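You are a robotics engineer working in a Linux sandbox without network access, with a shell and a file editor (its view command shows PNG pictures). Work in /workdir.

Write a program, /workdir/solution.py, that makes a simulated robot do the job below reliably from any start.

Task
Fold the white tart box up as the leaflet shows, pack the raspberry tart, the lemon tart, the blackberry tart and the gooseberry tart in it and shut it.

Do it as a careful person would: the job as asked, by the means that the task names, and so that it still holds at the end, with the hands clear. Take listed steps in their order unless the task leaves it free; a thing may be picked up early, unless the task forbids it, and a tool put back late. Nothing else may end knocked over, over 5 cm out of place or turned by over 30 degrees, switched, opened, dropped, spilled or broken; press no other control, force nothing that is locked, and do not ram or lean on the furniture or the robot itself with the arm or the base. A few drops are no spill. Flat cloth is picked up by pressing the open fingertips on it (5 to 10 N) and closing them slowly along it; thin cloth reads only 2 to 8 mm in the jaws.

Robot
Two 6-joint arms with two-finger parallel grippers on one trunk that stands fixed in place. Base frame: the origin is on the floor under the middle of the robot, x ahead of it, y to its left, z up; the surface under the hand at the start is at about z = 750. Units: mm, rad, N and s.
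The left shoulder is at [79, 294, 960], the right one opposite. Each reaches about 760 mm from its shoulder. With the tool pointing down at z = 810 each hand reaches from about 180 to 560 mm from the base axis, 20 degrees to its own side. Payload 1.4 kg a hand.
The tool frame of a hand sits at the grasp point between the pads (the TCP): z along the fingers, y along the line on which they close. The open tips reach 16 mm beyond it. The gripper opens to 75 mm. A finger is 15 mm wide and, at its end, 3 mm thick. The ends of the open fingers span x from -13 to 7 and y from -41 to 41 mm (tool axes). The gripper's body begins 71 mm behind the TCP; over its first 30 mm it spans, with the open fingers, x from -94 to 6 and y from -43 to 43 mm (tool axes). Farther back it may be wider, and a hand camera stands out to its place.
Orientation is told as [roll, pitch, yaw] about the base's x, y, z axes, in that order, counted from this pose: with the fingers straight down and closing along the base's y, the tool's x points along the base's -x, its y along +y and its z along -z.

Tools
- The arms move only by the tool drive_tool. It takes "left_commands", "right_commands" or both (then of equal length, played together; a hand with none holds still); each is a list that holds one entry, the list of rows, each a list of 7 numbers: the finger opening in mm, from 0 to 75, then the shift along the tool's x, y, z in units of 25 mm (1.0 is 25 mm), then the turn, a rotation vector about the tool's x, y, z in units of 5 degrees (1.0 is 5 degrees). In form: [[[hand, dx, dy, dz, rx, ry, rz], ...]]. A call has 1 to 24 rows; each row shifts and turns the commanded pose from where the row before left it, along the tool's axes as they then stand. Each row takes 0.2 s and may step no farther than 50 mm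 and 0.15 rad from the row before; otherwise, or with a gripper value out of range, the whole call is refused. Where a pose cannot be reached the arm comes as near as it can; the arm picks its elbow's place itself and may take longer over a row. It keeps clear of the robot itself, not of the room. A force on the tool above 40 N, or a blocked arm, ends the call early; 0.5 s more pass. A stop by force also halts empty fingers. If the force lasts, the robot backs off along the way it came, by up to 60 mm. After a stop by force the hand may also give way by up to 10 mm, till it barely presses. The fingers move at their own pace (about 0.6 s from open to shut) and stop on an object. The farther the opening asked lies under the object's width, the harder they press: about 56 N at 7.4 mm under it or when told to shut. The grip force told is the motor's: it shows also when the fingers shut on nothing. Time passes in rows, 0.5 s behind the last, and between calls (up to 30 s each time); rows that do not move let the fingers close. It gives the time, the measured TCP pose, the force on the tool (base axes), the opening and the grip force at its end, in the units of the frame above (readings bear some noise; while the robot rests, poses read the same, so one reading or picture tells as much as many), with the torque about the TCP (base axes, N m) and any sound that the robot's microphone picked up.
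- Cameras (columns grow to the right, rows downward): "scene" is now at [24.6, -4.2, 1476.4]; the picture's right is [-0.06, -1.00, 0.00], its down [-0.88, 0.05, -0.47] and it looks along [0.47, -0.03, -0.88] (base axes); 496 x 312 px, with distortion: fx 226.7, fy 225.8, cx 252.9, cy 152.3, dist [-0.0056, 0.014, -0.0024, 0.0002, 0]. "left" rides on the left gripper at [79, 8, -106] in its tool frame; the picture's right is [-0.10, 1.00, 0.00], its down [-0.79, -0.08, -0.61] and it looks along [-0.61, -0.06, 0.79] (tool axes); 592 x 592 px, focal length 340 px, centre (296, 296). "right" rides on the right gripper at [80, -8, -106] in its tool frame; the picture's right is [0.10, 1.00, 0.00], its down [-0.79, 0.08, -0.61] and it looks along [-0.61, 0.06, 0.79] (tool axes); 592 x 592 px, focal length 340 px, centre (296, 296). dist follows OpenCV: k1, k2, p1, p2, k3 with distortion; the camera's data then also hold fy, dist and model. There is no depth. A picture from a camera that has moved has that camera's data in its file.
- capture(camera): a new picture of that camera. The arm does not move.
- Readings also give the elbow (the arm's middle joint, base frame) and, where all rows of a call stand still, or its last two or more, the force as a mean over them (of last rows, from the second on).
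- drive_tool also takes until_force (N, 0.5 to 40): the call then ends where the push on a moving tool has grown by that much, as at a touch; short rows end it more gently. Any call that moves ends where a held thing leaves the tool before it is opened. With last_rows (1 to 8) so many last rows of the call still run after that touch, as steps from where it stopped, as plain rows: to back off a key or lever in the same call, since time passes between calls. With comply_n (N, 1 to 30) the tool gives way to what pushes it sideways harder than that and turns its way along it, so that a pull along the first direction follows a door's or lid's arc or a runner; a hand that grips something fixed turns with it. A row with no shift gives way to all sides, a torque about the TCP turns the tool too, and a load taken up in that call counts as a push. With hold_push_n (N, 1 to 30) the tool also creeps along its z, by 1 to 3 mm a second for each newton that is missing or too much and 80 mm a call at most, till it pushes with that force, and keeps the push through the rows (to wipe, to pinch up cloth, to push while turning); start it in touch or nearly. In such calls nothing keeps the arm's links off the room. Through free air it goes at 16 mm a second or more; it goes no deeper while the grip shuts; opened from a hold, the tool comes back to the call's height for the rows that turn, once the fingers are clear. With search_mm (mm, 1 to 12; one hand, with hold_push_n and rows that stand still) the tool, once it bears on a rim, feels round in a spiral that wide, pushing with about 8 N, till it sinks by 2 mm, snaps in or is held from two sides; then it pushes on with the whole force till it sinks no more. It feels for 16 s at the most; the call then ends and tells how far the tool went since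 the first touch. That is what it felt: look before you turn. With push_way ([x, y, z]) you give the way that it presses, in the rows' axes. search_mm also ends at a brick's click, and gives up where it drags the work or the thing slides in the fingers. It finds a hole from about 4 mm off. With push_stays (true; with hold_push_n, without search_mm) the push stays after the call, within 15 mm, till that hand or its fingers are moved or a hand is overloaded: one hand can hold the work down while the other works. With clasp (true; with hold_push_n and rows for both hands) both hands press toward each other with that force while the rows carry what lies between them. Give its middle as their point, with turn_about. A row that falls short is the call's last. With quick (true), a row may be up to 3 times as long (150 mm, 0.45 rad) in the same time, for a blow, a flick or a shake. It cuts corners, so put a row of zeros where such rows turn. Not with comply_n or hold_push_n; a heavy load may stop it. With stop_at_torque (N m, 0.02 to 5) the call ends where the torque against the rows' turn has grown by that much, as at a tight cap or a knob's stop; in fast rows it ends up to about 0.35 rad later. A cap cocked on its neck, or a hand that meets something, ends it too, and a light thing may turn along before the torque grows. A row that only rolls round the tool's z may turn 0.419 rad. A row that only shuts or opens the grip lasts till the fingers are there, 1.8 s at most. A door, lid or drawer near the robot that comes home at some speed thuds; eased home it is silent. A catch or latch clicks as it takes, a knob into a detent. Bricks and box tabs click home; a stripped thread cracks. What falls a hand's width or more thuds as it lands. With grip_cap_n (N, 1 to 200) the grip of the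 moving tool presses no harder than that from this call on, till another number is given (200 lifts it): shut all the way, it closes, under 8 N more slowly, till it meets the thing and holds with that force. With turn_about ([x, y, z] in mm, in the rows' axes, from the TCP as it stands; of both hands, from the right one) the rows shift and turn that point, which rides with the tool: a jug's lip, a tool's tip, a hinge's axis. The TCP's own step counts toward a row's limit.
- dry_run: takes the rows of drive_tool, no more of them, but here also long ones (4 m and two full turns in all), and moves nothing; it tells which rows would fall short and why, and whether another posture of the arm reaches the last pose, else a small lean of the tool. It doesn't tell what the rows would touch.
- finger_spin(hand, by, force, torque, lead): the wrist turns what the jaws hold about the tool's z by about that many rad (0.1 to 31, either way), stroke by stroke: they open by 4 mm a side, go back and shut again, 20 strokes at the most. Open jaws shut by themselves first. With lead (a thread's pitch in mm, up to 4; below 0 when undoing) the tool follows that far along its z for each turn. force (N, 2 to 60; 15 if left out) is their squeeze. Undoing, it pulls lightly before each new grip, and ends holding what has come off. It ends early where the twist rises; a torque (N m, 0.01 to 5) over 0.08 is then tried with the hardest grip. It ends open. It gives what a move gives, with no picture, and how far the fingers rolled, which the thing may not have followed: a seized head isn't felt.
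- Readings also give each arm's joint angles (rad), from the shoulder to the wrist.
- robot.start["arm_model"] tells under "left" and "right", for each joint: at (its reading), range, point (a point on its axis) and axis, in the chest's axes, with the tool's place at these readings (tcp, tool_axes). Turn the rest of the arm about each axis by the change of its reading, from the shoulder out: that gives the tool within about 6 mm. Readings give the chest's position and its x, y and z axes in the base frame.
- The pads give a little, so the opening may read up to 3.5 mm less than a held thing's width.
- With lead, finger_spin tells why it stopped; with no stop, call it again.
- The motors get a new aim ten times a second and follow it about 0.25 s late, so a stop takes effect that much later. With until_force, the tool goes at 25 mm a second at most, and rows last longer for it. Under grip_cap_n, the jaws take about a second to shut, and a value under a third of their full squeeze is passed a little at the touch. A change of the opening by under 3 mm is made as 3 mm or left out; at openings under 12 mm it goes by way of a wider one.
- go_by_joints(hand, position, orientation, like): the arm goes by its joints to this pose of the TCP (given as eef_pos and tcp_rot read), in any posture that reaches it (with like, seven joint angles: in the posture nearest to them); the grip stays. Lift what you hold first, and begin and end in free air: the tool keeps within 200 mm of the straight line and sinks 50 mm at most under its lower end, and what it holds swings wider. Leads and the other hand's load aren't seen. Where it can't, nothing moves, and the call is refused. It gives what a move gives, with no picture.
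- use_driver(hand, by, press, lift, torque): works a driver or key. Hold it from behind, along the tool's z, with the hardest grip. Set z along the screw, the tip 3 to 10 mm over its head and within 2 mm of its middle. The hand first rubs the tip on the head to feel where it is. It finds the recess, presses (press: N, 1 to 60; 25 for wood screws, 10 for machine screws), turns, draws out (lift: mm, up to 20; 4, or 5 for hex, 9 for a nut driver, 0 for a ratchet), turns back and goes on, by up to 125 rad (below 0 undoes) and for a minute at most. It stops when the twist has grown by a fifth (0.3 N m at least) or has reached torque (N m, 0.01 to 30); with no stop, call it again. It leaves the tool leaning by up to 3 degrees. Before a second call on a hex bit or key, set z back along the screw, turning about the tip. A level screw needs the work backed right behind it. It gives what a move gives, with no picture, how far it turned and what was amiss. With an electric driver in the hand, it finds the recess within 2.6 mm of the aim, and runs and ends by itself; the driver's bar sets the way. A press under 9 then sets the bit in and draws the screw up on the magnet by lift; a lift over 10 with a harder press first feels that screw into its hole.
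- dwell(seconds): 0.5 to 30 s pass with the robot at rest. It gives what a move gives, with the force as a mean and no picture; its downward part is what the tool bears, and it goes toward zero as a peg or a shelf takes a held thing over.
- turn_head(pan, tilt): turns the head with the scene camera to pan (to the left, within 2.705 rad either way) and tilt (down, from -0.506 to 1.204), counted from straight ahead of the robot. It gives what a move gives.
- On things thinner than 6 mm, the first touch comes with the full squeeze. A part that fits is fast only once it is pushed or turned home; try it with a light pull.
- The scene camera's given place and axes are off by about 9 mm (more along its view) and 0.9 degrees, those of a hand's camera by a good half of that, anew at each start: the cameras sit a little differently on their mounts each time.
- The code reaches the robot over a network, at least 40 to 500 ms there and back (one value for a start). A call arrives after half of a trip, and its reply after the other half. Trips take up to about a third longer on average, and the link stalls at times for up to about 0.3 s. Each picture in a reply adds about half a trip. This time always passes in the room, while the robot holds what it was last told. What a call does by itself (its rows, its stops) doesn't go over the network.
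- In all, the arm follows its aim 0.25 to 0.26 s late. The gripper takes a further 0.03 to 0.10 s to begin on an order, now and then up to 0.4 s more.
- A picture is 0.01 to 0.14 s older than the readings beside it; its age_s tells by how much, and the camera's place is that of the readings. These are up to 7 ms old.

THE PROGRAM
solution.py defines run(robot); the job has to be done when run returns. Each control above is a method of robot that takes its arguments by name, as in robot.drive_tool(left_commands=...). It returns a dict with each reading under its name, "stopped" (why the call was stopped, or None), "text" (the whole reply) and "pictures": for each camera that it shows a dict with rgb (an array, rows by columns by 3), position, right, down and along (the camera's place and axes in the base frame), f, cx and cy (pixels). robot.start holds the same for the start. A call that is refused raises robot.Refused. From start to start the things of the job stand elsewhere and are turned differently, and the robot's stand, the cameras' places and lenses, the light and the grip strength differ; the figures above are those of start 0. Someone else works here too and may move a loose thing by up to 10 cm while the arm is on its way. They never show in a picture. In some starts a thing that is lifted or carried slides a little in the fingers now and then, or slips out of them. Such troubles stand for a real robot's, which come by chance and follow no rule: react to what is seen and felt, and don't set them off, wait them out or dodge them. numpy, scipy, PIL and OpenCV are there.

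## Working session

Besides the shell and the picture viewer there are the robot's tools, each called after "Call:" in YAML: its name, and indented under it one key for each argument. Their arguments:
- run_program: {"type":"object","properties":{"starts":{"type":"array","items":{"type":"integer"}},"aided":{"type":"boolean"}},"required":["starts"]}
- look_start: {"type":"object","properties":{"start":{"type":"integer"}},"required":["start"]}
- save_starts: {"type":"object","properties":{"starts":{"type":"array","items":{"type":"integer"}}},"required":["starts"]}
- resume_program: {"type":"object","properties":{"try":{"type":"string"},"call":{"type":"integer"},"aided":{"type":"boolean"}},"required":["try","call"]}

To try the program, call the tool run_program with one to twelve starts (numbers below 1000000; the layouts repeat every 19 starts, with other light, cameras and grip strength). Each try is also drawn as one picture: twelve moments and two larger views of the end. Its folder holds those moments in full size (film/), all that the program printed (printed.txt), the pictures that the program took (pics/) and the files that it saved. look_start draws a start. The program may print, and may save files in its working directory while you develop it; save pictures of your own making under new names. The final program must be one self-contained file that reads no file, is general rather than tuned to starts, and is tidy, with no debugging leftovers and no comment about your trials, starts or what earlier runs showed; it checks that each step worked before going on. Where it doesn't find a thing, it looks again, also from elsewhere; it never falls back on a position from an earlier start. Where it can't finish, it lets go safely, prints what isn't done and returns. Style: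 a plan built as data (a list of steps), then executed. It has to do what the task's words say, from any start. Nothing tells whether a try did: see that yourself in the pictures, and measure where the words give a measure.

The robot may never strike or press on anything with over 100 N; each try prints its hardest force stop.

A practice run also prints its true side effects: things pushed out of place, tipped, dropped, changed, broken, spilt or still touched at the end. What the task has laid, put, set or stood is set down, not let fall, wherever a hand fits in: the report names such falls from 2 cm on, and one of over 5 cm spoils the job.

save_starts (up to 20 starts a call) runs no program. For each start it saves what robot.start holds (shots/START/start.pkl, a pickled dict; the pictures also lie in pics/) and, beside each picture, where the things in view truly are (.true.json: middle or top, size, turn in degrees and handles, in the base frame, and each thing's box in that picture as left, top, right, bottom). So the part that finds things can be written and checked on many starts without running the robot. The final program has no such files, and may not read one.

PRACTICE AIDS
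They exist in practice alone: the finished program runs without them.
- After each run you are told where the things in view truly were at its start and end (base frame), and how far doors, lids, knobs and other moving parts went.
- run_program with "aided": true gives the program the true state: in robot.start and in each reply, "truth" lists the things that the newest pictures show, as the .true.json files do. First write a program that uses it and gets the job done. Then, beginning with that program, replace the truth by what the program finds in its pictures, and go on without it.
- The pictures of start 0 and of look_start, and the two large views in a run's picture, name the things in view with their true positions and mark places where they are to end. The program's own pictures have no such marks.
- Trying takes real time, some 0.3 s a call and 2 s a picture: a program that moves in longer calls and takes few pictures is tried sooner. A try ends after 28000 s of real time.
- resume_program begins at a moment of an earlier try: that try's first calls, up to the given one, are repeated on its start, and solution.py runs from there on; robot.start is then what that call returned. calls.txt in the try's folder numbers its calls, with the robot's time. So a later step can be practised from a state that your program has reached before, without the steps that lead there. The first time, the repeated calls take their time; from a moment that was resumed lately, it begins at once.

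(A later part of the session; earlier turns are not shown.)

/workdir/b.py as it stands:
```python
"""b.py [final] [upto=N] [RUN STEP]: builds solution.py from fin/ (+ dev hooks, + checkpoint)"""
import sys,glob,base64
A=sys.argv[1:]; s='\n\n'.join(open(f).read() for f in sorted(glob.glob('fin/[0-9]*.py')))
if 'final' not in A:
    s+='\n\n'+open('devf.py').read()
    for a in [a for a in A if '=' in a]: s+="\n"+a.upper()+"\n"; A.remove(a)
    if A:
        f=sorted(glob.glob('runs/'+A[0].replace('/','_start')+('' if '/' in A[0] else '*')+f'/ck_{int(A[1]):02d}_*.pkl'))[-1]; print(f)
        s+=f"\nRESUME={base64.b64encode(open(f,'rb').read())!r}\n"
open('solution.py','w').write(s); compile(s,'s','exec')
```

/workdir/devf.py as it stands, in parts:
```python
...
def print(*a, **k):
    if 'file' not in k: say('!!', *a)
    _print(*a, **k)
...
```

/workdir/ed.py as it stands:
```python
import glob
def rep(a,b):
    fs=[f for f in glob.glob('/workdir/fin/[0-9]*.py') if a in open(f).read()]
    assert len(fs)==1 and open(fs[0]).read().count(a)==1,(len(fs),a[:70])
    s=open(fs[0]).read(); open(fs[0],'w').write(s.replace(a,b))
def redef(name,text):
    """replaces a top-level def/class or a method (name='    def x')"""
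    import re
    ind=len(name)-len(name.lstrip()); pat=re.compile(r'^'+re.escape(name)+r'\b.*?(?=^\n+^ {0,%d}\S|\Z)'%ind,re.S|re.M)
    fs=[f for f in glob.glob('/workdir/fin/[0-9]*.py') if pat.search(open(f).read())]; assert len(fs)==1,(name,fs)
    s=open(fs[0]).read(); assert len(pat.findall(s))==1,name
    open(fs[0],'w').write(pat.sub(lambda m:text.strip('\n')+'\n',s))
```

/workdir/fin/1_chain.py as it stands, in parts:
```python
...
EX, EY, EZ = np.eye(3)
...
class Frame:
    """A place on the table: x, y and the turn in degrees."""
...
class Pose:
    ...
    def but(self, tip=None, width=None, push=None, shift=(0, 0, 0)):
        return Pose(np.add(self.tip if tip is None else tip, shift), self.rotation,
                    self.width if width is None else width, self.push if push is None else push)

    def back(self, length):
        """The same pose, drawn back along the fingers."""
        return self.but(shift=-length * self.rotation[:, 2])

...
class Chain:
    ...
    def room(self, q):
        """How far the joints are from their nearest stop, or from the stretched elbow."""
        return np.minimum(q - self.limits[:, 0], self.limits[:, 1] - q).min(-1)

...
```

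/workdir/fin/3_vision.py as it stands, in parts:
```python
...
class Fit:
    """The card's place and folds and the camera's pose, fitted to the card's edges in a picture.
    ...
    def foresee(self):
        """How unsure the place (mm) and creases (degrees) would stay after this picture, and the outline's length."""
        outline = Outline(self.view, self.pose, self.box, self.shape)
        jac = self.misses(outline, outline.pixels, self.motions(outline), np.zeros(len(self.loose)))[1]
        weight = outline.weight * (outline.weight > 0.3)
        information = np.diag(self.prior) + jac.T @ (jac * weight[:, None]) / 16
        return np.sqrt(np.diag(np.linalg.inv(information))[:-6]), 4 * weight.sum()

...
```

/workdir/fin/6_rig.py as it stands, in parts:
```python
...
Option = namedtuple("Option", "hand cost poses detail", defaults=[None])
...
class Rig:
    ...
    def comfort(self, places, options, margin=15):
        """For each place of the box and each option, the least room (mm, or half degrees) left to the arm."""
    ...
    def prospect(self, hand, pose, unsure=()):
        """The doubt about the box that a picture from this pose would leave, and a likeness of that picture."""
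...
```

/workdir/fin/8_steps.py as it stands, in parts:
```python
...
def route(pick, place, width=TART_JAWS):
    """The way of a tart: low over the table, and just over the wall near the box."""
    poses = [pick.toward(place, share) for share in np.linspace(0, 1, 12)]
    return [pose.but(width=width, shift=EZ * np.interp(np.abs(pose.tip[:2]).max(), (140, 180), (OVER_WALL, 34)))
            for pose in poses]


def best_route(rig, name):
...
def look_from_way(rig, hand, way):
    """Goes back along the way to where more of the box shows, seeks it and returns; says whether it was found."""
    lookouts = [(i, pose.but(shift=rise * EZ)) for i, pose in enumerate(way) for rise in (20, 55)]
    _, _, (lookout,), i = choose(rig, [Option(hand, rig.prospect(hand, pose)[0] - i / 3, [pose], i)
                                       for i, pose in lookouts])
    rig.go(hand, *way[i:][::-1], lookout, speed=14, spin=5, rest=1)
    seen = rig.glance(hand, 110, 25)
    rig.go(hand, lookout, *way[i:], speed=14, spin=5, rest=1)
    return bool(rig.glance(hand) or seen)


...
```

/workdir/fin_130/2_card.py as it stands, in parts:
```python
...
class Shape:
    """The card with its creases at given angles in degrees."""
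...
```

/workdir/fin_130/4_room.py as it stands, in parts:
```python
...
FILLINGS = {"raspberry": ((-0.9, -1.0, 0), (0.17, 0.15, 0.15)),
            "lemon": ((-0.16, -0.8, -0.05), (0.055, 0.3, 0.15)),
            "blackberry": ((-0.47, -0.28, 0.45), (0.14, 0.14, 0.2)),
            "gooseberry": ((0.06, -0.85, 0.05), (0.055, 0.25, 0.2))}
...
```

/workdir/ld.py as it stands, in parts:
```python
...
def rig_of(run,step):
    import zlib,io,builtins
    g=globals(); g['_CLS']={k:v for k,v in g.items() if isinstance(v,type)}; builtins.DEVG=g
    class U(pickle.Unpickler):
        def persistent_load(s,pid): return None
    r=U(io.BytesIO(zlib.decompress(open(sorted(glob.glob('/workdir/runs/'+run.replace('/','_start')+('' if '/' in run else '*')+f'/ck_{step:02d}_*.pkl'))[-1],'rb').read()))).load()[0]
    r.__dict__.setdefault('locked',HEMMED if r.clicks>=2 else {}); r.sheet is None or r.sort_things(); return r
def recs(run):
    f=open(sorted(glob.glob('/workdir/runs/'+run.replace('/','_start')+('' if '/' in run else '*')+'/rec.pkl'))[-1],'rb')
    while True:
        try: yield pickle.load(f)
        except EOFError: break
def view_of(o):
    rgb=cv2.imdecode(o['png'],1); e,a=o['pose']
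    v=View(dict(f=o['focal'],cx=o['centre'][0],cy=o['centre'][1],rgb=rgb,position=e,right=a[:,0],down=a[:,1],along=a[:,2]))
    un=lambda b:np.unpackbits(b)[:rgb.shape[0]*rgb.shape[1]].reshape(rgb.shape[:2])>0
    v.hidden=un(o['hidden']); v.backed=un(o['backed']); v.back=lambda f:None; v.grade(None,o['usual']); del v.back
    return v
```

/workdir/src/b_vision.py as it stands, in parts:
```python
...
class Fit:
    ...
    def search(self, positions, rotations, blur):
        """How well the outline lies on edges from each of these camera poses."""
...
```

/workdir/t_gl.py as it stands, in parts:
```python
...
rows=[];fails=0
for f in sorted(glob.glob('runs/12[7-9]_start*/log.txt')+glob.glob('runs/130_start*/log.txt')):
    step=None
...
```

```bash
cd /workdir; cat > t_pr.py <<'E'
exec(open('ld.py').read())
import os
out=[]
for run in ['129/83','129/86','130/100','130/111','130/95','130/96','130/99','130/104','130/105']:
    log=open(sorted(glob.glob('runs/'+run.replace('/','_start')+'/log.txt'))[-1]).read()
    rig=rig_of(run,16); last=None
    for o in recs(run):
        if o['control']=='view': last=o
        if o['control']=='locate' and o['args'][0] in (15,110) and last['step'] in (16,17,18,19):
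            v=view_of(last); v.back(rig.room.is_wood); v.dark=v.hidden
            d,l=Fit(v,Frame(*last['box']),Shape(last['angles']),[30,30,8],{}).foresee()
            m=re.search(rf"[=?] #{o['n']} (.*?)(moved|B\[)",log)
            out.append((d[2:].sum()+d[:2].sum()/4+1500/(l+1),l,run,o['n'],m and m[1]))
for x in sorted(out): print(f"{x[0]:.1f} {x[1]:.0f}",*x[2:])
E
python3 t_pr.py; python3 b.py tries=99; sed -e "s/^Rig.sight=.*/Rig.sight=lambda *a,**k:None; Rig.glance=lambda r,h,reach=15,s=4:(None if reach==15 and G['DEV']['step']>15 else r.shape)/" dry.py > dry2.py; W=120 python3 dry2.py 130/111 16 20 | grep -v "^\* spot"
```

```text
5.6 838 129/86 589 locate failed r15 
5.7 808 130/104 492 hand r15 share0.91 len692 
5.8 732 129/86 469 locate failed r15 
5.9 726 129/83 442 hand r15 share0.85 len560 
5.9 711 129/86 622 hand r15 share0.81 len552 
6.0 684 130/100 553 hand r15 share0.99 len728 
6.1 649 129/86 501 locate failed r15 
6.2 631 130/95 433 hand r15 share0.99 len824 
6.2 611 130/105 557 hand r15 share0.98 len484 
6.3 616 130/95 458 hand r15 share0.93 len496 
6.4 596 130/104 440 hand r15 share0.92 len576 
6.9 530 129/86 591 locate failed r110 
7.0 507 130/96 536 hand r15 share1.00 len544 
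7.0 480 130/100 498 hand r15 share0.98 len524 
7.2 481 130/111 568 locate failed r110 
7.2 474 130/111 412 locate failed r110 
7.2 486 130/99 582 hand r15 share0.91 len712 
7.2 473 130/111 530 hand r110 share0.71 len368 
7.3 449 129/86 560 locate failed r15 
7.3 445 129/86 527 locate failed r15 
7.4 432 130/104 465 hand r15 share0.94 len784 
7.5 422 130/105 531 hand r15 share0.99 len724 
7.7 406 129/83 468 hand r15 share0.98 len632 
8.2 366 130/105 502 hand r15 share0.97 len400 
8.4 356 129/86 529 locate failed r110 
8.5 355 130/104 413 hand r15 share0.93 len280 
8.5 344 129/86 562 hand r110 share0.99 len320 
8.6 344 129/86 471 locate failed r110 
8.7 336 129/86 503 hand r110 share0.81 len224 
8.9 316 130/111 410 locate failed r15 
9.0 313 130/111 528 locate failed r15 
9.0 308 129/83 503 hand r110 share0.85 len276 
9.2 296 130/111 566 locate failed r15 
9.3 297 130/96 510 hand r15 share1.00 len420 
9.5 297 130/100 469 hand r110 share0.86 len204 
10.4 232 130/96 597 hand r15 share0.89 len196 
11.0 215 129/83 501 locate failed r15 
11.0 215 130/99 634 hand r15 share0.85 len200 
11.7 303 130/96 571 hand r15 share1.00 len460 
11.8 228 130/111 490 locate failed r110 
12.2 207 130/111 452 locate failed r110 
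12.7 182 130/99 608 hand r15 share0.99 len280 
13.8 158 130/95 485 hand r15 share1.00 len268 
14.0 152 130/95 512 hand r15 share0.81 len136 
14.2 147 129/83 530 hand r15 share0.84 len124 
28.5 92 130/99 555 hand r15 share1.00 len168 
30.1 88 130/111 450 locate failed r15 
31.0 84 130/111 488 locate failed r15 
31.8 76 130/105 476 hand r15 share0.95 len76 
31.8 76 129/86 446 hand r15 share1.00 len136 
64.7 28 130/100 525 hand r15 share1.00 len192 
1523.0 0 130/100 467 locate failed r15 
== 16 pack the raspberry tart #390 t1182
* best_route left comfort4 cost8 z[42,-42,-81] x[-57,57,-59] at[36,-38,12]
* choose left comfort49 cost6 z[42,-42,-81] x[-57,57,-59] at[36,-38,134]
== 17 pack the lemon tart #412 t1234
* best_route right comfort4 cost6 z[41,23,-88] x[-76,-44,-47] at[-32,-35,11]
* choose right comfort90 cost2 z[41,23,-88] x[-76,-44,-47] at[-32,-35,98]
== 18 pack the blackberry tart #433 t1284
* best_route left comfort4 cost4 z[24,-24,-94] x[-66,66,-34] at[34,32,11]
* choose left comfort25 cost3 z[24,-24,-94] x[-66,66,-34] at[34,32,133]
== 19 pack the gooseberry tart #454 t1335
* best_route right comfort4 cost2 z[0,0,-100] x[-71,71,0] at[-36,34,12]
! tight right arms222 joints24.5 body212 things-2 at[45,193,12]
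! tight right arms222 joints24.5 body212 things-2 at[45,193,12]
! tight right arms222 joints24.5 body212 things-2 at[45,193,12]
* choose right comfort52 cost2 z[0,0,-100] x[-71,71,0] at[-36,34,134]
!! The box is folded, packed and shut.
== end #475 t1389
 cpu 4
```

```bash
cd /workdir; cat > t_lo.py <<'E'
exec(open('ld.py').read())
for run in ['130/111','129/86','130/100']:
  for step,name in zip((16,17),FILLINGS):
    try: rig=rig_of(run,step)
    except IndexError: continue
    hand,_,_,(pick,place)=best_route(rig,name); way=route(pick,place)
    print(run,name,hand)
    for rise in (0,20,55,100):
        ps=[p.but(shift=rise*EZ) for p in way]
        print(rise,[f"{rig.prospect(hand,p)[0]:.0f}/{c:.0f}" for p,c in zip(ps,rig.comfort([rig.box],[Option(hand,0,[p]) for p in ps])[0])])
E
python3 t_lo.py
```

```text
130/111 raspberry left
0 ['12/4', '11/4', '10/4', '11/4', '10/17', '8/37', '8/42', '9/56', '9/79', '9/93', '9/91', '13/69']
20 ['11/24', '10/24', '9/24', '9/24', '8/37', '8/57', '8/61', '8/72', '9/91', '9/104', '9/86', '11/63']
55 ['11/59', '9/59', '8/59', '8/59', '8/72', '8/92', '8/95', '8/103', '9/110', '9/94', '10/75', '9/49']
100 ['10/104', '9/104', '8/104', '7/104', '7/117', '7/114', '7/110', '7/106', '7/93', '8/76', '8/54', '8/17']
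129/86 raspberry left
0 ['9/4', '8/4', '7/4', '7/13', '7/36', '7/75', '7/104', '8/126', '8/126', '8/119', '12/100', '12/74']
20 ['9/24', '8/24', '7/24', '7/29', '7/47', '7/86', '6/115', '7/124', '8/118', '8/111', '9/95', '11/68']
55 ['8/59', '7/59', '7/59', '7/62', '6/73', '6/111', '6/113', '7/109', '8/104', '8/97', '9/83', '10/53']
100 ['8/104', '7/104', '7/104', '7/106', '6/112', '6/101', '6/94', '6/90', '7/85', '7/78', '8/62', '9/20']
129/86 lemon left
0 ['1523/4', '1523/4', '1523/5', '29/24', '14/55', '11/57', '11/54', '8/52', '7/48', '7/43', '6/31', '6/19']
20 ['1523/24', '1523/24', '44/25', '22/37', '13/60', '10/49', '10/47', '8/44', '7/40', '7/35', '6/29', '6/19']
55 ['1523/47', '1523/48', '28/49', '15/49', '12/46', '10/35', '10/32', '8/29', '7/25', '6/20', '6/12', '6/-2']
100 ['1523/28', '32/30', '17/31', '14/31', '12/27', '10/15', '9/12', '7/8', '7/3', '6/-5', '6/-26', '6/-27']
130/100 raspberry right
0 ['86/4', '25/11', '14/28', '10/38', '10/44', '11/54', '11/68', '12/66', '14/65', '10/64', '8/69', '7/69']
20 ['69/24', '22/31', '17/48', '12/57', '9/62', '9/70', '10/75', '10/66', '11/65', '10/64', '9/69', '7/69']
55 ['62/12', '25/42', '18/55', '14/68', '10/82', '9/84', '9/75', '9/66', '8/65', '8/64', '8/69', '7/69']
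100 ['169/-17', '45/3', '33/26', '23/43', '13/61', '10/75', '9/75', '8/66', '8/65', '8/64', '8/69', '7/69']
130/100 lemon left
0 ['9/4', '9/4', '8/4', '8/4', '7/22', '6/37', '6/43', '6/60', '6/70', '6/60', '6/45', '6/20']
20 ['8/24', '8/24', '7/24', '7/24', '6/42', '6/57', '6/61', '6/71', '6/63', '6/52', '6/34', '6/-9']
55 ['7/56', '7/59', '7/59', '6/59', '6/66', '6/61', '6/61', '6/55', '6/45', '6/30', '5/-13', '6/-13']
100 ['7/33', '7/41', '7/47', '6/51', '6/44', '6/35', '6/29', '6/18', '6/-13', '6/-13', '6/-13', '6/-13']
```

```bash
cd /workdir; python3 - <<'E'
from ed import *
rep("rig.prospect(hand, pose)[0] - i / 3, [pose], i)","rig.prospect(hand, pose)[0] - i / 10, [pose], i)")
E
python3 b.py tries=99; W=120 python3 dry2.py 130/111 16 18 | grep -v "^\* spot"; for l in 0 3 8 16; do Q=1 python3 dry.py L$l 0 | tail -12; done; cp -r fin fin_131
```

```text
== 16 pack the raspberry tart #390 t1182
* best_route left comfort4 cost8 z[42,-42,-81] x[-57,57,-59] at[36,-38,12]
* choose left comfort95 cost7 z[42,-42,-81] x[-57,57,-59] at[77,106,134]
== 17 pack the lemon tart #412 t1240
* best_route right comfort4 cost6 z[41,23,-88] x[-76,-44,-47] at[-32,-35,11]
* choose right comfort90 cost5 z[41,23,-88] x[-76,-44,-47] at[-32,-35,98]
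!! The box is folded, packed and shut.
== end #434 t1294
 cpu 2
4 * choose right comfort-23 cost0 far front ear al8 lean90 f-1.0
12 * choose right comfort-67 cost0 near wing al0 lean0 f1
16 * best_route right comfort4 cost7 at[35,-34,11]
17 * best_route right comfort4 cost6 at[-32,-35,11]
18 * best_route left comfort4 cost6 at[35,30,11]
19 * best_route left comfort4 cost3 at[-36,29,12]
19 ! tight left arms523 joints38.3 body224 things-4 at[30,347,12]
19 ! tight left arms523 joints38.3 body224 things-4 at[30,347,12]
19 ! tight left arms523 joints38.3 body224 things-4 at[30,347,12]
21 !! The box is folded, packed and shut.
 cpu 72
12 * choose right comfort-67 cost0 near wing al0 lean0 f1
16 * best_route left comfort4 cost5 at[34,-36,11]
17 * best_route left comfort4 cost1 at[-36,-38,12]
18 * best_route left comfort4 cost1 at[36,34,12]
19 * best_route left comfort4 cost0 at[-37,34,12]
19 ! tight left arms487 joints54.5 body123 things-4 at[-22,326,12]
19 ! tight left arms487 joints54.5 body123 things-4 at[-22,326,12]
19 ! tight left arms487 joints54.5 body123 things-4 at[-22,326,12]
21 * choose right comfort17 cost15 at[-16,-12,95]
21 * choose right comfort17 cost22 at[-16,-12,95]
21 !! The box is folded, packed and shut.
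 cpu 85
16 * best_route left comfort4 cost4 at[35,-36,11]
17 * best_route left comfort4 cost0 at[-36,-38,12]
18 * best_route left comfort4 cost0 at[36,34,12]
19 * best_route left comfort4 cost0 at[-37,34,12]
19 ! tight left arms484 joints52.5 body135 things-4 at[-39,288,12]
19 ! tight left arms484 joints52.5 body135 things-4 at[-39,288,12]
19 ! tight left arms484 joints52.5 body135 things-4 at[-39,288,12]
21 ! tight right arms135 joints19.7 body142 things-14 at[-14,-15,121]
21 ! tight right arms118 joints18.3 body126 things-17 at[-16,-12,95]
21 ! tight right arms65 joints18.9 body136 things-12 at[-16,-42,125]
21 !! The box is folded, packed and shut.
 cpu 88
0 File "/tmp/dry29926/s.py", line 2613, in run
0 if not carry_out(rig, step):
0 ~~~~~~~~~^^^^^^^^^^^
0 File "/tmp/dry29926/s.py", line 2714, in carry_out
0 return _carry_out(rig, step)
0 File "/tmp/dry29926/s.py", line 2600, in carry_out
0 step.action(rig, *step.arguments)
0 ~~~~~~~~~~~^^^^^^^^^^^^^^^^^^^^^^
0 File "/workdir/dry.py", line 45, in setup
0 v=rig.view('scene'); room=rig.room=G['Room'](v,rig.box,rig.shape); sh=T['small baking sheet']; rig.sheet=G['Fr
0 ~^^^^^^^^^^^^^^^^^^^^^^
 cpu 0
```

Call:
run_program:
  starts: [111,97,98,102,103,107,110,113,114,115,119,130]
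  aided: true

```text
start 111: the program ran to its end; ended at 1431 s after 501 calls; force stops 1, the hardest at 45 N; side effects: none; picture: runs/131_start111/film.png
truly, at the start (base frame, mm): white tart box middle [296.0, -219.0, 751.0], turned 164.0 degrees; raspberry tart middle [491.0, 167.0, 763.0], turned -167.0 degrees; white tart box inside top [296.0, -220.0, 753.0], turned 164.0 degrees; lemon tart middle [407.0, 148.0, 763.0], turned -167.0 degrees; blackberry tart middle [511.0, 84.0, 763.0], turned -167.0 degrees; gooseberry tart middle [427.0, 64.0, 763.0], turned -167.0 degrees; white tart box front wall middle [327.0, -107.0, 751.0], turned to -0.0 degrees (shut 90.0, open 0.0); white tart box wall top middle [335.0, -80.0, 751.0], turned to -0.0 degrees (shut 90.0, open 0.0); white tart box inner wall middle [342.0, -53.0, 751.0], turned to 0.0 degrees (shut 90.0, open 0.0); white tart box right front ear middle [221.0, -76.0, 751.0], turned to -0.0 degrees (shut 90.0, open 0.0); white tart box left front ear middle [435.0, -135.0, 751.0], turned to -0.0 degrees (shut 90.0, open 0.0); white tart box right side middle [189.0, -189.0, 751.0], turned to 0.0 degrees (shut 90.0, open 0.0); white tart box left side middle [403.0, -248.0, 751.0], turned to 0.0 degrees (shut 90.0, open 0.0); white tart box back wall middle [265.0, -331.0, 751.0], turned to -0.0 degrees (shut 90.0, open 0.0); small baking sheet middle [459.0, 116.0, 755.0], turned -167.0 degrees; white tart box left back ear middle [372.0, -360.0, 751.0], turned to 0.0 degrees (shut 90.0, open 0.0)
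truly, at the end (base frame, mm): white tart box middle [407.0, -135.0, 751.0], turned 176.0 degrees; raspberry tart middle [493.0, 169.0, 763.0], turned -159.0 degrees; white tart box inside top [407.0, -136.0, 753.0], turned 176.0 degrees; lemon tart middle [407.0, 148.0, 763.0], turned -167.0 degrees; blackberry tart middle [481.0, 90.0, 763.0], turned -171.0 degrees; gooseberry tart middle [427.0, 64.0, 763.0], turned -167.0 degrees; white tart box right lid wing middle [313.0, -330.0, 839.0], turned to 96.2 degrees (shut 90.0, open 0.0); white tart box lid flap middle [388.0, -415.0, 884.0], turned to 64.8 degrees (shut 90.0, open 0.0); white tart box lid middle [393.0, -342.0, 821.0], turned to -2.0 degrees (shut 90.0, open 0.0); white tart box left lid wing middle [472.0, -341.0, 839.0], turned to 98.4 degrees (shut 90.0, open 0.0); white tart box right back ear middle [342.0, -220.0, 776.0], turned to 87.5 degrees (shut 90.0, open 0.0); white tart box back wall middle [399.0, -247.0, 765.0], turned to 32.1 degrees (shut 90.0, open 0.0); white tart box right side middle [320.0, -129.0, 776.0], turned to 90.1 degrees (shut 90.0, open 0.0); white tart box left back ear middle [459.0, -227.0, 775.0], turned to 88.3 degrees (shut 90.0, open 0.0); white tart box left side middle [492.0, -140.0, 776.0], turned to 91.1 degrees (shut 90.0, open 0.0); small baking sheet middle [459.0, 116.0, 755.0], turned -167.0 degrees
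truly, parts that move: white tart box front wall turns from 90 (shut) to 0 (open) degrees: -0 at the start, -0.9 to 90.7 on the way, 89.5 at the end; white tart box wall top turns from 90 (shut) to 0 (open) degrees: -0 at the start, -0.2 to 117.5 on the way, 80.8 at the end; white tart box inner wall turns from 90 (shut) to 0 (open) degrees: 0 at the start, 0 to 109 on the way, 98.3 at the end; white tart box right front ear turns from 90 (shut) to 0 (open) degrees: -0 at the start, -31.3 to 138.6 on the way, 89.6 at the end; white tart box left front ear turns from 90 (shut) to 0 (open) degrees: -0 at the start, -38.7 to 139.5 on the way, 89.6 at the end; white tart box right side turns from 90 (shut) to 0 (open) degrees: 0 at the start, 0 to 149 on the way, 90.1 at the end; white tart box left side turns from 90 (shut) to 0 (open) degrees: 0 at the start, 0 to 150.7 on the way, 91.1 at the end; white tart box back wall turns from 90 (shut) to 0 (open) degrees: -0 at the start, -2.1 to 91.3 on the way, 32.1 at the end
stand the other side up: stopped in row 5 (right hand): the force on the tool passed its limit at 45 N (the readings are from after the stop); the commanded pose is now the measured one
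pack the raspberry tart: the raspberry tart is not where it should be
pack the raspberry tart: the raspberry tart is not where it should be
pack the raspberry tart: the raspberry tart is not where it should be
pack the raspberry tart: the raspberry tart is not where it should be
pack the raspberry tart: the raspberry tart is not where it should be
Not done: pack the raspberry tart; pack the lemon tart; pack the blackberry tart; pack the gooseberry tart; see that all four are in; shut the lid

start 97: the program ran to its end; ended at 1594 s after 547 calls; force stops 0; side effects: none; picture: runs/131_start97/film.png
truly, at the start (base frame, mm): white tart box middle [430.0, -143.0, 751.0], turned 162.0 degrees; raspberry tart middle [474.0, 174.0, 763.0], turned 87.0 degrees; white tart box inside top [429.0, -145.0, 753.0], turned 162.0 degrees; lemon tart middle [478.0, 260.0, 763.0], turned 87.0 degrees; blackberry tart middle [388.0, 179.0, 763.0], turned 87.0 degrees; gooseberry tart middle [392.0, 265.0, 763.0], turned 87.0 degrees; white tart box right side middle [324.0, -110.0, 751.0], turned to 0.0 degrees (shut 90.0, open 0.0); small baking sheet middle [433.0, 219.0, 755.0], turned 87.0 degrees; white tart box right front ear middle [359.0, 2.0, 751.0], turned to -0.0 degrees (shut 90.0, open 0.0); white tart box right back ear middle [289.0, -220.0, 751.0], turned to 0.0 degrees (shut 90.0, open 0.0); white tart box front wall middle [465.0, -32.0, 751.0], turned to -0.0 degrees (shut 90.0, open 0.0); white tart box back wall middle [395.0, -254.0, 751.0], turned to -0.0 degrees (shut 90.0, open 0.0); white tart box wall top middle [473.0, -6.0, 751.0], turned to -0.0 degrees (shut 90.0, open 0.0); white tart box inner wall middle [481.0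, 20.0, 751.0], turned to 0.0 degrees (shut 90.0, open 0.0); white tart box left side middle [536.0, -177.0, 751.0], turned to 0.0 degrees (shut 90.0, open 0.0); white tart box right lid wing middle [264.0, -333.0, 751.0], turned to 0.0 degrees (shut 90.0, open 0.0)
truly, at the end (base frame, mm): white tart box middle [401.0, -93.0, 751.0], turned 175.0 degrees; raspberry tart middle [427.0, -134.0, 762.0], turned 88.0 degrees; white tart box inside top [401.0, -95.0, 753.0], turned 175.0 degrees; lemon tart middle [365.0, -134.0, 762.0], turned 88.0 degrees; blackberry tart middle [434.0, -71.0, 762.0], turned 73.0 degrees; gooseberry tart middle [371.0, -55.0, 762.0], turned 89.0 degrees; white tart box right back ear middle [335.0, -176.0, 776.0], turned to 89.5 degrees (shut 90.0, open 0.0); white tart box back wall middle [393.0, -185.0, 776.0], turned to 87.6 degrees (shut 90.0, open 0.0); small baking sheet middle [433.0, 219.0, 755.0], turned 87.0 degrees; white tart box left back ear middle [452.0, -187.0, 776.0], turned to 89.5 degrees (shut 90.0, open 0.0); white tart box right lid wing middle [322.0, -91.0, 778.0], turned to 98.0 degrees (shut 90.0, open 0.0); white tart box right side middle [315.0, -86.0, 776.0], turned to 90.7 degrees (shut 90.0, open 0.0); white tart box lid middle [400.0, -100.0, 797.0], turned to 94.6 degrees (shut 90.0, open 0.0); white tart box left lid wing middle [479.0, -105.0, 778.0], turned to 98.7 degrees (shut 90.0, open 0.0); white tart box left side middle [487.0, -101.0, 776.0], turned to 90.5 degrees (shut 90.0, open 0.0)
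truly, parts that move: white tart box right side turns from 90 (shut) to 0 (open) degrees: 0 at the start, 0 to 149.1 on the way, 90.7 at the end; white tart box right front ear turns from 90 (shut) to 0 (open) degrees: -0 at the start, -31.6 to 138.9 on the way, 89.6 at the end; white tart box right back ear turns from 90 (shut) to 0 (open) degrees: 0 at the start, -32.2 to 148.9 on the way, 89.5 at the end; white tart box front wall turns from 90 (shut) to 0 (open) degrees: -0 at the start, -2.5 to 90.6 on the way, 89.5 at the end; white tart box back wall turns from 90 (shut) to 0 (open) degrees: -0 at the start, -2.1 to 90.5 on the way, 87.6 at the end; white tart box wall top turns from 90 (shut) to 0 (open) degrees: -0 at the start, -0.2 to 114 on the way, 80.2 at the end; white tart box inner wall turns from 90 (shut) to 0 (open) degrees: 0 at the start, 0 to 110.5 on the way, 98.9 at the end; white tart box left side turns from 90 (shut) to 0 (open) degrees: 0 at the start, 0 to 150.4 on the way, 90.5 at the end
The box is folded, packed and shut.

start 98: the program ran to its end; ended at 1496 s after 568 calls; force stops 1, the hardest at 40 N; side effects: none; picture: runs/131_start98/film.png
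truly, at the start (base frame, mm): white tart box middle [463.0, -73.0, 751.0], turned 161.0 degrees; raspberry tart middle [415.0, 320.0, 763.0], turned -170.0 degrees; white tart box inside top [463.0, -75.0, 753.0], turned 161.0 degrees; lemon tart middle [331.0, 304.0, 763.0], turned -170.0 degrees; blackberry tart middle [431.0, 235.0, 763.0], turned -170.0 degrees; gooseberry tart middle [346.0, 219.0, 763.0], turned -170.0 degrees; small baking sheet middle [381.0, 270.0, 755.0], turned -170.0 degrees; white tart box right side middle [359.0, -36.0, 751.0], turned to 0.0 degrees (shut 90.0, open 0.0); white tart box right back ear middle [320.0, -146.0, 751.0], turned to 0.0 degrees (shut 90.0, open 0.0); white tart box right front ear middle [398.0, 74.0, 751.0], turned to -0.0 degrees (shut 90.0, open 0.0); white tart box back wall middle [425.0, -183.0, 751.0], turned to -0.0 degrees (shut 90.0, open 0.0); white tart box right lid wing middle [291.0, -257.0, 751.0], turned to 0.0 degrees (shut 90.0, open 0.0); white tart box front wall middle [502.0, 36.0, 751.0], turned to -0.0 degrees (shut 90.0, open 0.0); white tart box inner wall middle [521.0, 88.0, 751.0], turned to 0.0 degrees (shut 90.0, open 0.0); white tart box wall top middle [511.0, 63.0, 751.0], turned to -0.0 degrees (shut 90.0, open 0.0); white tart box lid middle [388.0, -288.0, 751.0], turned to 0.0 degrees (shut 90.0, open 0.0)
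truly, at the end (base frame, mm): white tart box middle [377.0, -147.0, 751.0], turned 180.0 degrees; raspberry tart middle [412.0, -186.0, 762.0], turned -169.0 degrees; white tart box inside top [377.0, -148.0, 753.0], turned 180.0 degrees; lemon tart middle [347.0, -190.0, 762.0], turned -168.0 degrees; blackberry tart middle [407.0, -115.0, 762.0], turned 160.0 degrees; gooseberry tart middle [343.0, -115.0, 762.0], turned -171.0 degrees; white tart box right back ear middle [318.0, -235.0, 776.0], turned to 89.5 degrees (shut 90.0, open 0.0); white tart box back wall middle [377.0, -239.0, 776.0], turned to 87.6 degrees (shut 90.0, open 0.0); small baking sheet middle [381.0, 270.0, 755.0], turned -170.0 degrees; white tart box right lid wing middle [298.0, -151.0, 779.0], turned to 98.7 degrees (shut 90.0, open 0.0); white tart box left back ear middle [436.0, -235.0, 776.0], turned to 89.5 degrees (shut 90.0, open 0.0); white tart box right side middle [291.0, -146.0, 776.0], turned to 90.5 degrees (shut 90.0, open 0.0); white tart box lid middle [377.0, -154.0, 798.0], turned to 94.1 degrees (shut 90.0, open 0.0); white tart box left lid wing middle [457.0, -151.0, 779.0], turned to 97.7 degrees (shut 90.0, open 0.0); white tart box left side middle [464.0, -147.0, 776.0], turned to 90.3 degrees (shut 90.0, open 0.0); white tart box right front ear middle [321.0, -58.0, 776.0], turned to 89.6 degrees (shut 90.0, open 0.0)
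truly, parts that move: white tart box right side turns from 90 (shut) to 0 (open) degrees: 0 at the start, 0 to 147.6 on the way, 90.5 at the end; white tart box right back ear turns from 90 (shut) to 0 (open) degrees: 0 at the start, -27.8 to 147.9 on the way, 89.5 at the end; white tart box right front ear turns from 90 (shut) to 0 (open) degrees: -0 at the start, -27.5 to 139.5 on the way, 89.6 at the end; white tart box back wall turns from 90 (shut) to 0 (open) degrees: -0 at the start, -3.1 to 90.5 on the way, 87.6 at the end; white tart box right lid wing turns from 90 (shut) to 0 (open) degrees: 0 at the start, 0 to 166.1 on the way, 98.7 at the end; white tart box front wall turns from 90 (shut) to 0 (open) degrees: -0 at the start, -4.5 to 90.5 on the way, 89.5 at the end; white tart box inner wall turns from 90 (shut) to 0 (open) degrees: 0 at the start, 0 to 108.9 on the way, 98.9 at the end; white tart box wall top turns from 90 (shut) to 0 (open) degrees: -0 at the start, -0.3 to 105.4 on the way, 80.1 at the end
stand the other side up: stopped in row 24 (right hand): the force on the tool passed its limit at 40 N (the readings are from after the stop); the commanded pose is now the measured one
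The box is folded, packed and shut.

start 102: the program ran to its end; ended at 1645 s after 594 calls; force stops 0; side effects: none; picture: runs/131_start102/film.png
truly, at the start (base frame, mm): white tart box middle [378.0, -173.0, 751.0], turned -153.0 degrees; raspberry tart middle [341.0, 102.0, 763.0], turned 66.0 degrees; white tart box inside top [379.0, -174.0, 753.0], turned -153.0 degrees; lemon tart middle [376.0, 181.0, 763.0], turned 66.0 degrees; blackberry tart middle [262.0, 137.0, 763.0], turned 66.0 degrees; gooseberry tart middle [297.0, 216.0, 763.0], turned 66.0 degrees; white tart box front wall middle [325.0, -69.0, 751.0], turned to -0.0 degrees (shut 90.0, open 0.0); white tart box wall top middle [313.0, -44.0, 751.0], turned to -0.0 degrees (shut 90.0, open 0.0); white tart box inner wall middle [300.0, -20.0, 751.0], turned to 0.0 degrees (shut 90.0, open 0.0); white tart box right front ear middle [226.0, -119.0, 751.0], turned to -0.0 degrees (shut 90.0, open 0.0); white tart box left front ear middle [424.0, -18.0, 751.0], turned to -0.0 degrees (shut 90.0, open 0.0); white tart box right side middle [279.0, -223.0, 751.0], turned to 0.0 degrees (shut 90.0, open 0.0); small baking sheet middle [319.0, 159.0, 755.0], turned 66.0 degrees; white tart box left side middle [477.0, -122.0, 751.0], turned to 0.0 degrees (shut 90.0, open 0.0); white tart box back wall middle [431.0, -276.0, 751.0], turned to -0.0 degrees (shut 90.0, open 0.0); white tart box right back ear middle [332.0, -326.0, 751.0], turned to 0.0 degrees (shut 90.0, open 0.0)
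truly, at the end (base frame, mm): white tart box middle [388.0, -107.0, 751.0], turned 172.0 degrees; raspberry tart middle [420.0, -149.0, 762.0], turned 66.0 degrees; white tart box inside top [388.0, -108.0, 753.0], turned 172.0 degrees; lemon tart middle [353.0, -138.0, 762.0], turned 49.0 degrees; blackberry tart middle [428.0, -82.0, 762.0], turned 80.0 degrees; gooseberry tart middle [362.0, -69.0, 762.0], turned 65.0 degrees; white tart box right back ear middle [317.0, -186.0, 776.0], turned to 89.5 degrees (shut 90.0, open 0.0); white tart box back wall middle [375.0, -198.0, 776.0], turned to 87.6 degrees (shut 90.0, open 0.0); small baking sheet middle [319.0, 159.0, 755.0], turned 66.0 degrees; white tart box left back ear middle [433.0, -203.0, 775.0], turned to 89.5 degrees (shut 90.0, open 0.0); white tart box right lid wing middle [309.0, -100.0, 778.0], turned to 97.0 degrees (shut 90.0, open 0.0); white tart box right side middle [303.0, -94.0, 776.0], turned to 90.2 degrees (shut 90.0, open 0.0); white tart box lid middle [387.0, -114.0, 797.0], turned to 94.6 degrees (shut 90.0, open 0.0); white tart box left lid wing middle [466.0, -122.0, 778.0], turned to 99.5 degrees (shut 90.0, open 0.0); white tart box left side middle [473.0, -119.0, 776.0], turned to 91.5 degrees (shut 90.0, open 0.0); white tart box right front ear middle [344.0, -11.0, 776.0], turned to 89.6 degrees (shut 90.0, open 0.0)
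truly, parts that move: white tart box front wall turns from 90 (shut) to 0 (open) degrees: -0 at the start, -1.6 to 90.5 on the way, 89.5 at the end; white tart box wall top turns from 90 (shut) to 0 (open) degrees: -0 at the start, -0.2 to 105.3 on the way, 80.2 at the end; white tart box inner wall turns from 90 (shut) to 0 (open) degrees: 0 at the start, 0 to 110.5 on the way, 98.9 at the end; white tart box right front ear turns from 90 (shut) to 0 (open) degrees: -0 at the start, -29.4 to 138.7 on the way, 89.6 at the end; white tart box left front ear turns from 90 (shut) to 0 (open) degrees: -0 at the start, -35.2 to 140.2 on the way, 89.6 at the end; white tart box right side turns from 90 (shut) to 0 (open) degrees: 0 at the start, 0 to 148.6 on the way, 90.2 at the end; white tart box left side turns from 90 (shut) to 0 (open) degrees: 0 at the start, 0 to 149.9 on the way, 91.5 at the end; white tart box back wall turns from 90 (shut) to 0 (open) degrees: -0 at the start, -2.1 to 90.5 on the way, 87.6 at the end
pack the lemon tart: stopped in row 4 (left hand): the held thing left the tool; the commanded pose is now the measured one
The box is folded, packed and shut.

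start 103: the program ran to its end; ended at 1679 s after 631 calls; force stops 2, the hardest at 45 N; side effects: none; picture: runs/131_start103/film.png
truly, at the start (base frame, mm): white tart box middle [319.0, -92.0, 751.0], turned -150.0 degrees; raspberry tart middle [418.0, 313.0, 763.0], turned -164.0 degrees; white tart box inside top [320.0, -94.0, 753.0], turned -150.0 degrees; lemon tart middle [335.0, 289.0, 763.0], turned -164.0 degrees; blackberry tart middle [442.0, 230.0, 763.0], turned -164.0 degrees; gooseberry tart middle [359.0, 206.0, 763.0], turned -164.0 degrees; white tart box front wall middle [261.0, 8.0, 751.0], turned to -0.0 degrees (shut 90.0, open 0.0); white tart box wall top middle [247.0, 33.0, 751.0], turned to -0.0 degrees (shut 90.0, open 0.0); white tart box inner wall middle [234.0, 56.0, 751.0], turned to 0.0 degrees (shut 90.0, open 0.0); white tart box right front ear middle [164.0, -46.0, 751.0], turned to -0.0 degrees (shut 90.0, open 0.0); white tart box right side middle [223.0, -148.0, 751.0], turned to 0.0 degrees (shut 90.0, open 0.0); white tart box left front ear middle [357.0, 65.0, 751.0], turned to -0.0 degrees (shut 90.0, open 0.0); white tart box left side middle [416.0, -37.0, 751.0], turned to 0.0 degrees (shut 90.0, open 0.0); small baking sheet middle [388.0, 260.0, 755.0], turned -164.0 degrees; white tart box back wall middle [377.0, -193.0, 751.0], turned to -0.0 degrees (shut 90.0, open 0.0); white tart box right back ear middle [281.0, -248.0, 751.0], turned to 0.0 degrees (shut 90.0, open 0.0)
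truly, at the end (base frame, mm): white tart box middle [418.0, -100.0, 751.0], turned 168.0 degrees; raspberry tart middle [447.0, -147.0, 762.0], turned -163.0 degrees; white tart box inside top [417.0, -101.0, 753.0], turned 168.0 degrees; lemon tart middle [384.0, -132.0, 762.0], turned -163.0 degrees; blackberry tart middle [455.0, -74.0, 762.0], turned 167.0 degrees; gooseberry tart middle [393.0, -62.0, 762.0], turned -178.0 degrees; small baking sheet middle [388.0, 260.0, 755.0], turned -164.0 degrees; white tart box right back ear middle [343.0, -175.0, 775.0], turned to 89.5 degrees (shut 90.0, open 0.0); white tart box back wall middle [399.0, -190.0, 776.0], turned to 87.6 degrees (shut 90.0, open 0.0); white tart box left back ear middle [458.0, -198.0, 776.0], turned to 89.5 degrees (shut 90.0, open 0.0); white tart box right lid wing middle [339.0, -88.0, 779.0], turned to 98.4 degrees (shut 90.0, open 0.0); white tart box right side middle [334.0, -82.0, 776.0], turned to 91.4 degrees (shut 90.0, open 0.0); white tart box lid middle [416.0, -107.0, 798.0], turned to 94.0 degrees (shut 90.0, open 0.0); white tart box left lid wing middle [494.0, -120.0, 779.0], turned to 98.3 degrees (shut 90.0, open 0.0); white tart box left side middle [503.0, -117.0, 776.0], turned to 89.5 degrees (shut 90.0, open 0.0)
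truly, parts that move: white tart box front wall turns from 90 (shut) to 0 (open) degrees: -0 at the start, -2.6 to 90.6 on the way, 89.5 at the end; white tart box wall top turns from 90 (shut) to 0 (open) degrees: -0 at the start, -0.1 to 113.1 on the way, 79.9 at the end; white tart box inner wall turns from 90 (shut) to 0 (open) degrees: 0 at the start, -0.1 to 110.2 on the way, 99.2 at the end; white tart box right front ear turns from 90 (shut) to 0 (open) degrees: -0 at the start, -28.5 to 138.8 on the way, 89.6 at the end; white tart box right side turns from 90 (shut) to 0 (open) degrees: 0 at the start, 0 to 148.4 on the way, 91.4 at the end; white tart box left front ear turns from 90 (shut) to 0 (open) degrees: -0 at the start, -78.6 to -0 on the way, -68.9 at the end; white tart box left side turns from 90 (shut) to 0 (open) degrees: 0 at the start, 0 to 149.8 on the way, 89.5 at the end; white tart box back wall turns from 90 (shut) to 0 (open) degrees: -0 at the start, -3.7 to 90.5 on the way, 87.6 at the end
stand one side up: stopped in row 18 (right hand): the force on the tool passed its limit at 40 N (the readings are from after the stop); the commanded pose is now the measured one
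stand the other side up: stopped in row 5 (right hand): the force on the tool passed its limit at 45 N (the readings are from after the stop); the commanded pose is now the measured one
turn the four ears in: the box is not where it should be
The box is folded, packed and shut.

start 107: the program ran to its end; ended at 1481 s after 534 calls; force stops 0; side effects: none; picture: runs/131_start107/film.png
truly, at the start (base frame, mm): white tart box middle [417.0, -142.0, 751.0], turned 159.0 degrees; raspberry tart middle [462.0, 158.0, 763.0], turned 96.0 degrees; white tart box inside top [416.0, -143.0, 753.0], turned 159.0 degrees; lemon tart middle [453.0, 244.0, 763.0], turned 96.0 degrees; blackberry tart middle [376.0, 149.0, 763.0], turned 96.0 degrees; gooseberry tart middle [367.0, 235.0, 763.0], turned 96.0 degrees; white tart box right side middle [313.0, -102.0, 751.0], turned to 0.0 degrees (shut 90.0, open 0.0); white tart box right front ear middle [355.0, 8.0, 751.0], turned to -0.0 degrees (shut 90.0, open 0.0); white tart box right back ear middle [272.0, -210.0, 751.0], turned to 0.0 degrees (shut 90.0, open 0.0); small baking sheet middle [414.0, 197.0, 755.0], turned 96.0 degrees; white tart box front wall middle [459.0, -33.0, 751.0], turned to -0.0 degrees (shut 90.0, open 0.0); white tart box wall top middle [469.0, -7.0, 751.0], turned to -0.0 degrees (shut 90.0, open 0.0); white tart box inner wall middle [478.0, 19.0, 751.0], turned to 0.0 degrees (shut 90.0, open 0.0); white tart box back wall middle [376.0, -250.0, 751.0], turned to -0.0 degrees (shut 90.0, open 0.0); white tart box right lid wing middle [240.0, -321.0, 751.0], turned to 0.0 degrees (shut 90.0, open 0.0); white tart box left side middle [521.0, -181.0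, 751.0], turned to 0.0 degrees (shut 90.0, open 0.0)
truly, at the end (base frame, mm): white tart box middle [408.0, -111.0, 751.0], turned 172.0 degrees; raspberry tart middle [433.0, -158.0, 762.0], turned 98.0 degrees; white tart box inside top [408.0, -112.0, 753.0], turned 172.0 degrees; lemon tart middle [373.0, -147.0, 762.0], turned 99.0 degrees; blackberry tart middle [444.0, -78.0, 762.0], turned 68.0 degrees; gooseberry tart middle [381.0, -70.0, 762.0], turned 96.0 degrees; white tart box right back ear middle [337.0, -190.0, 776.0], turned to 89.5 degrees (shut 90.0, open 0.0); white tart box back wall middle [394.0, -202.0, 776.0], turned to 87.6 degrees (shut 90.0, open 0.0); small baking sheet middle [414.0, 197.0, 755.0], turned 96.0 degrees; white tart box left back ear middle [453.0, -207.0, 776.0], turned to 89.4 degrees (shut 90.0, open 0.0); white tart box right lid wing middle [329.0, -103.0, 779.0], turned to 98.3 degrees (shut 90.0, open 0.0); white tart box right side middle [323.0, -98.0, 776.0], turned to 90.9 degrees (shut 90.0, open 0.0); white tart box lid middle [407.0, -118.0, 798.0], turned to 94.1 degrees (shut 90.0, open 0.0); white tart box left lid wing middle [486.0, -126.0, 779.0], turned to 98.2 degrees (shut 90.0, open 0.0); white tart box left side middle [493.0, -123.0, 776.0], turned to 90.1 degrees (shut 90.0, open 0.0)
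truly, parts that move: white tart box right side turns from 90 (shut) to 0 (open) degrees: 0 at the start, 0 to 148.1 on the way, 90.9 at the end; white tart box right front ear turns from 90 (shut) to 0 (open) degrees: -0 at the start, -27.8 to 139.4 on the way, 89.6 at the end; white tart box right back ear turns from 90 (shut) to 0 (open) degrees: 0 at the start, -27.8 to 149.1 on the way, 89.5 at the end; white tart box front wall turns from 90 (shut) to 0 (open) degrees: -0 at the start, -2.1 to 90.6 on the way, 89.5 at the end; white tart box wall top turns from 90 (shut) to 0 (open) degrees: -0 at the start, -0.1 to 112 on the way, 80.3 at the end; white tart box inner wall turns from 90 (shut) to 0 (open) degrees: 0 at the start, 0 to 108.6 on the way, 98.9 at the end; white tart box back wall turns from 90 (shut) to 0 (open) degrees: -0 at the start, -2.2 to 90.5 on the way, 87.6 at the end; white tart box right lid wing turns from 90 (shut) to 0 (open) degrees: 0 at the start, 0 to 169 on the way, 98.3 at the end
The box is folded, packed and shut.

start 110: the program ran to its end; ended at 1187 s after 431 calls; force stops 1, the hardest at 40 N; side effects: tart sheet was pushed out of place; picture: runs/131_start110/film.png
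truly, at the start (base frame, mm): white tart box middle [446.0, -288.0, 751.0], turned -176.0 degrees; raspberry tart middle [290.0, 58.0, 763.0], turned -29.0 degrees; white tart box inside top [446.0, -290.0, 753.0], turned -176.0 degrees; lemon tart middle [365.0, 16.0, 763.0], turned -29.0 degrees; blackberry tart middle [331.0, 133.0, 763.0], turned -29.0 degrees; gooseberry tart middle [406.0, 92.0, 763.0], turned -29.0 degrees; small baking sheet middle [348.0, 75.0, 755.0], turned -29.0 degrees; white tart box right front ear middle [326.0, -180.0, 751.0], turned to -0.0 degrees (shut 90.0, open 0.0); white tart box right side middle [335.0, -297.0, 751.0], turned to 0.0 degrees (shut 90.0, open 0.0); white tart box front wall middle [437.0, -173.0, 751.0], turned to -0.0 degrees (shut 90.0, open 0.0); white tart box wall top middle [435.0, -145.0, 751.0], turned to -0.0 degrees (shut 90.0, open 0.0); white tart box inner wall middle [433.0, -117.0, 751.0], turned to 0.0 degrees (shut 90.0, open 0.0); white tart box right back ear middle [344.0, -412.0, 751.0], turned to 0.0 degrees (shut 90.0, open 0.0); white tart box left front ear middle [548.0, -163.0, 751.0], turned to -0.0 degrees (shut 90.0, open 0.0); white tart box back wall middle [455.0, -404.0, 751.0], turned to -0.0 degrees (shut 90.0, open 0.0); white tart box left side middle [557.0, -280.0, 751.0], turned to 0.0 degrees (shut 90.0, open 0.0)
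truly, at the end (base frame, mm): white tart box middle [520.0, 154.0, 767.0], turned 175.0 degrees; raspberry tart middle [301.0, 132.0, 763.0], turned 17.0 degrees; white tart box inside top [519.0, 152.0, 769.0], turned 175.0 degrees; lemon tart middle [382.0, 161.0, 763.0], turned 27.0 degrees; blackberry tart middle [277.0, 214.0, 763.0], turned 17.0 degrees; gooseberry tart middle [361.0, 236.0, 763.0], turned 16.0 degrees; small baking sheet middle [330.0, 186.0, 755.0], turned 17.0 degrees; white tart box right side middle [434.0, 157.0, 792.0], turned to 91.5 degrees (shut 90.0, open 0.0); white tart box wall top middle [527.0, 232.0, 832.0], turned to 79.8 degrees (shut 90.0, open 0.0); white tart box lid flap middle [493.0, -135.0, 868.0], turned to 59.6 degrees (shut 90.0, open 0.0); white tart box front wall middle [527.0, 239.0, 808.0], turned to 89.5 degrees (shut 90.0, open 0.0); white tart box inner wall middle [527.0, 232.0, 808.0], turned to 99.2 degrees (shut 90.0, open 0.0); white tart box right lid wing middle [422.0, -45.0, 824.0], turned to 98.3 degrees (shut 90.0, open 0.0); white tart box left front ear middle [583.0, 231.0, 806.0], turned to 89.6 degrees (shut 90.0, open 0.0)
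truly, parts that move: white tart box right front ear turns from 90 (shut) to 0 (open) degrees: -0 at the start, -27.8 to 139.9 on the way, 89.6 at the end; white tart box right side turns from 90 (shut) to 0 (open) degrees: 0 at the start, 0 to 148.2 on the way, 91.5 at the end; white tart box front wall turns from 90 (shut) to 0 (open) degrees: -0 at the start, -2.1 to 90.6 on the way, 89.5 at the end; white tart box wall top turns from 90 (shut) to 0 (open) degrees: -0 at the start, -0.1 to 112.6 on the way, 79.8 at the end; white tart box inner wall turns from 90 (shut) to 0 (open) degrees: 0 at the start, 0 to 108 on the way, 99.2 at the end; white tart box right back ear turns from 90 (shut) to 0 (open) degrees: 0 at the start, -28.2 to 148.4 on the way, 87.3 at the end; white tart box left front ear turns from 90 (shut) to 0 (open) degrees: -0 at the start, -38.7 to 139.4 on the way, 89.6 at the end; white tart box back wall turns from 90 (shut) to 0 (open) degrees: -0 at the start, -2.2 to 90.6 on the way, 25 at the end
stand the other side up: stopped in row 1 (right hand): the force on the tool passed its limit at 40 N (the readings are from after the stop); the commanded pose is now the measured one
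fold the flap in: the box is not where it should be
set the box ready: the box is not where it should be
set the box ready: the box is not where it should be
set the box ready: the box is not where it should be
set the box ready: the box is not where it should be
set the box ready: the box is not where it should be
Not done: set the box ready; pack the raspberry tart; pack the lemon tart; pack the blackberry tart; pack the gooseberry tart; see that all four are in; shut the lid

start 113: the program ran to its end; ended at 2093 s after 685 calls; force stops 2, the hardest at 40 N; side effects: none; picture: runs/131_start113/film.png
truly, at the start (base frame, mm): white tart box middle [332.0, -243.0, 751.0], turned 168.0 degrees; raspberry tart middle [230.0, 67.0, 763.0], turned -16.0 degrees; white tart box inside top [332.0, -245.0, 753.0], turned 168.0 degrees; lemon tart middle [313.0, 44.0, 763.0], turned -16.0 degrees; blackberry tart middle [253.0, 150.0, 763.0], turned -16.0 degrees; gooseberry tart middle [336.0, 127.0, 763.0], turned -16.0 degrees; small baking sheet middle [283.0, 97.0, 755.0], turned -16.0 degrees; white tart box left side middle [441.0, -266.0, 751.0], turned to 0.0 degrees (shut 90.0, open 0.0); white tart box back wall middle [309.0, -357.0, 751.0], turned to -0.0 degrees (shut 90.0, open 0.0); white tart box front wall middle [356.0, -129.0, 751.0], turned to -0.0 degrees (shut 90.0, open 0.0); white tart box left back ear middle [417.0, -379.0, 751.0], turned to 0.0 degrees (shut 90.0, open 0.0); white tart box left front ear middle [465.0, -151.0, 751.0], turned to -0.0 degrees (shut 90.0, open 0.0); white tart box right side middle [224.0, -220.0, 751.0], turned to 0.0 degrees (shut 90.0, open 0.0); white tart box wall top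 middle [362.0, -102.0, 751.0], turned to -0.0 degrees (shut 90.0, open 0.0); tart box leaflet middle [613.0, -284.0, 883.0], turned -87.0 degrees; white tart box inner wall middle [367.0, -75.0, 751.0], turned to 0.0 degrees (shut 90.0, open 0.0)
truly, at the end (base frame, mm): white tart box middle [475.0, -17.0, 751.0], turned -179.0 degrees; raspberry tart middle [502.0, -57.0, 762.0], turned 76.0 degrees; white tart box inside top [475.0, -18.0, 753.0], turned -179.0 degrees; lemon tart middle [438.0, -52.0, 762.0], turned -15.0 degrees; blackberry tart middle [505.0, 12.0, 762.0], turned 36.0 degrees; gooseberry tart middle [439.0, 19.0, 762.0], turned -13.0 degrees; small baking sheet middle [295.0, 92.0, 755.0], turned -16.0 degrees; white tart box right back ear middle [417.0, -106.0, 776.0], turned to 89.4 degrees (shut 90.0, open 0.0); white tart box back wall middle [476.0, -109.0, 776.0], turned to 87.6 degrees (shut 90.0, open 0.0); white tart box wall top middle [474.0, 72.0, 801.0], turned to 79.7 degrees (shut 90.0, open 0.0); tart box leaflet middle [651.0, -295.0, 883.0], turned -97.0 degrees; white tart box front wall middle [473.0, 75.0, 776.0], turned to 89.5 degrees (shut 90.0, open 0.0); white tart box right lid wing middle [395.0, -22.0, 778.0], turned to 97.7 degrees (shut 90.0, open 0.0); white tart box inner wall middle [474.0, 68.0, 778.0], turned to 99.3 degrees (shut 90.0, open 0.0); white tart box right side middle [388.0, -18.0, 776.0], turned to 90.1 degrees (shut 90.0, open 0.0); white tart box lid flap middle [474.0, 63.0, 774.0], turned to 85.3 degrees (shut 90.0, open 0.0)
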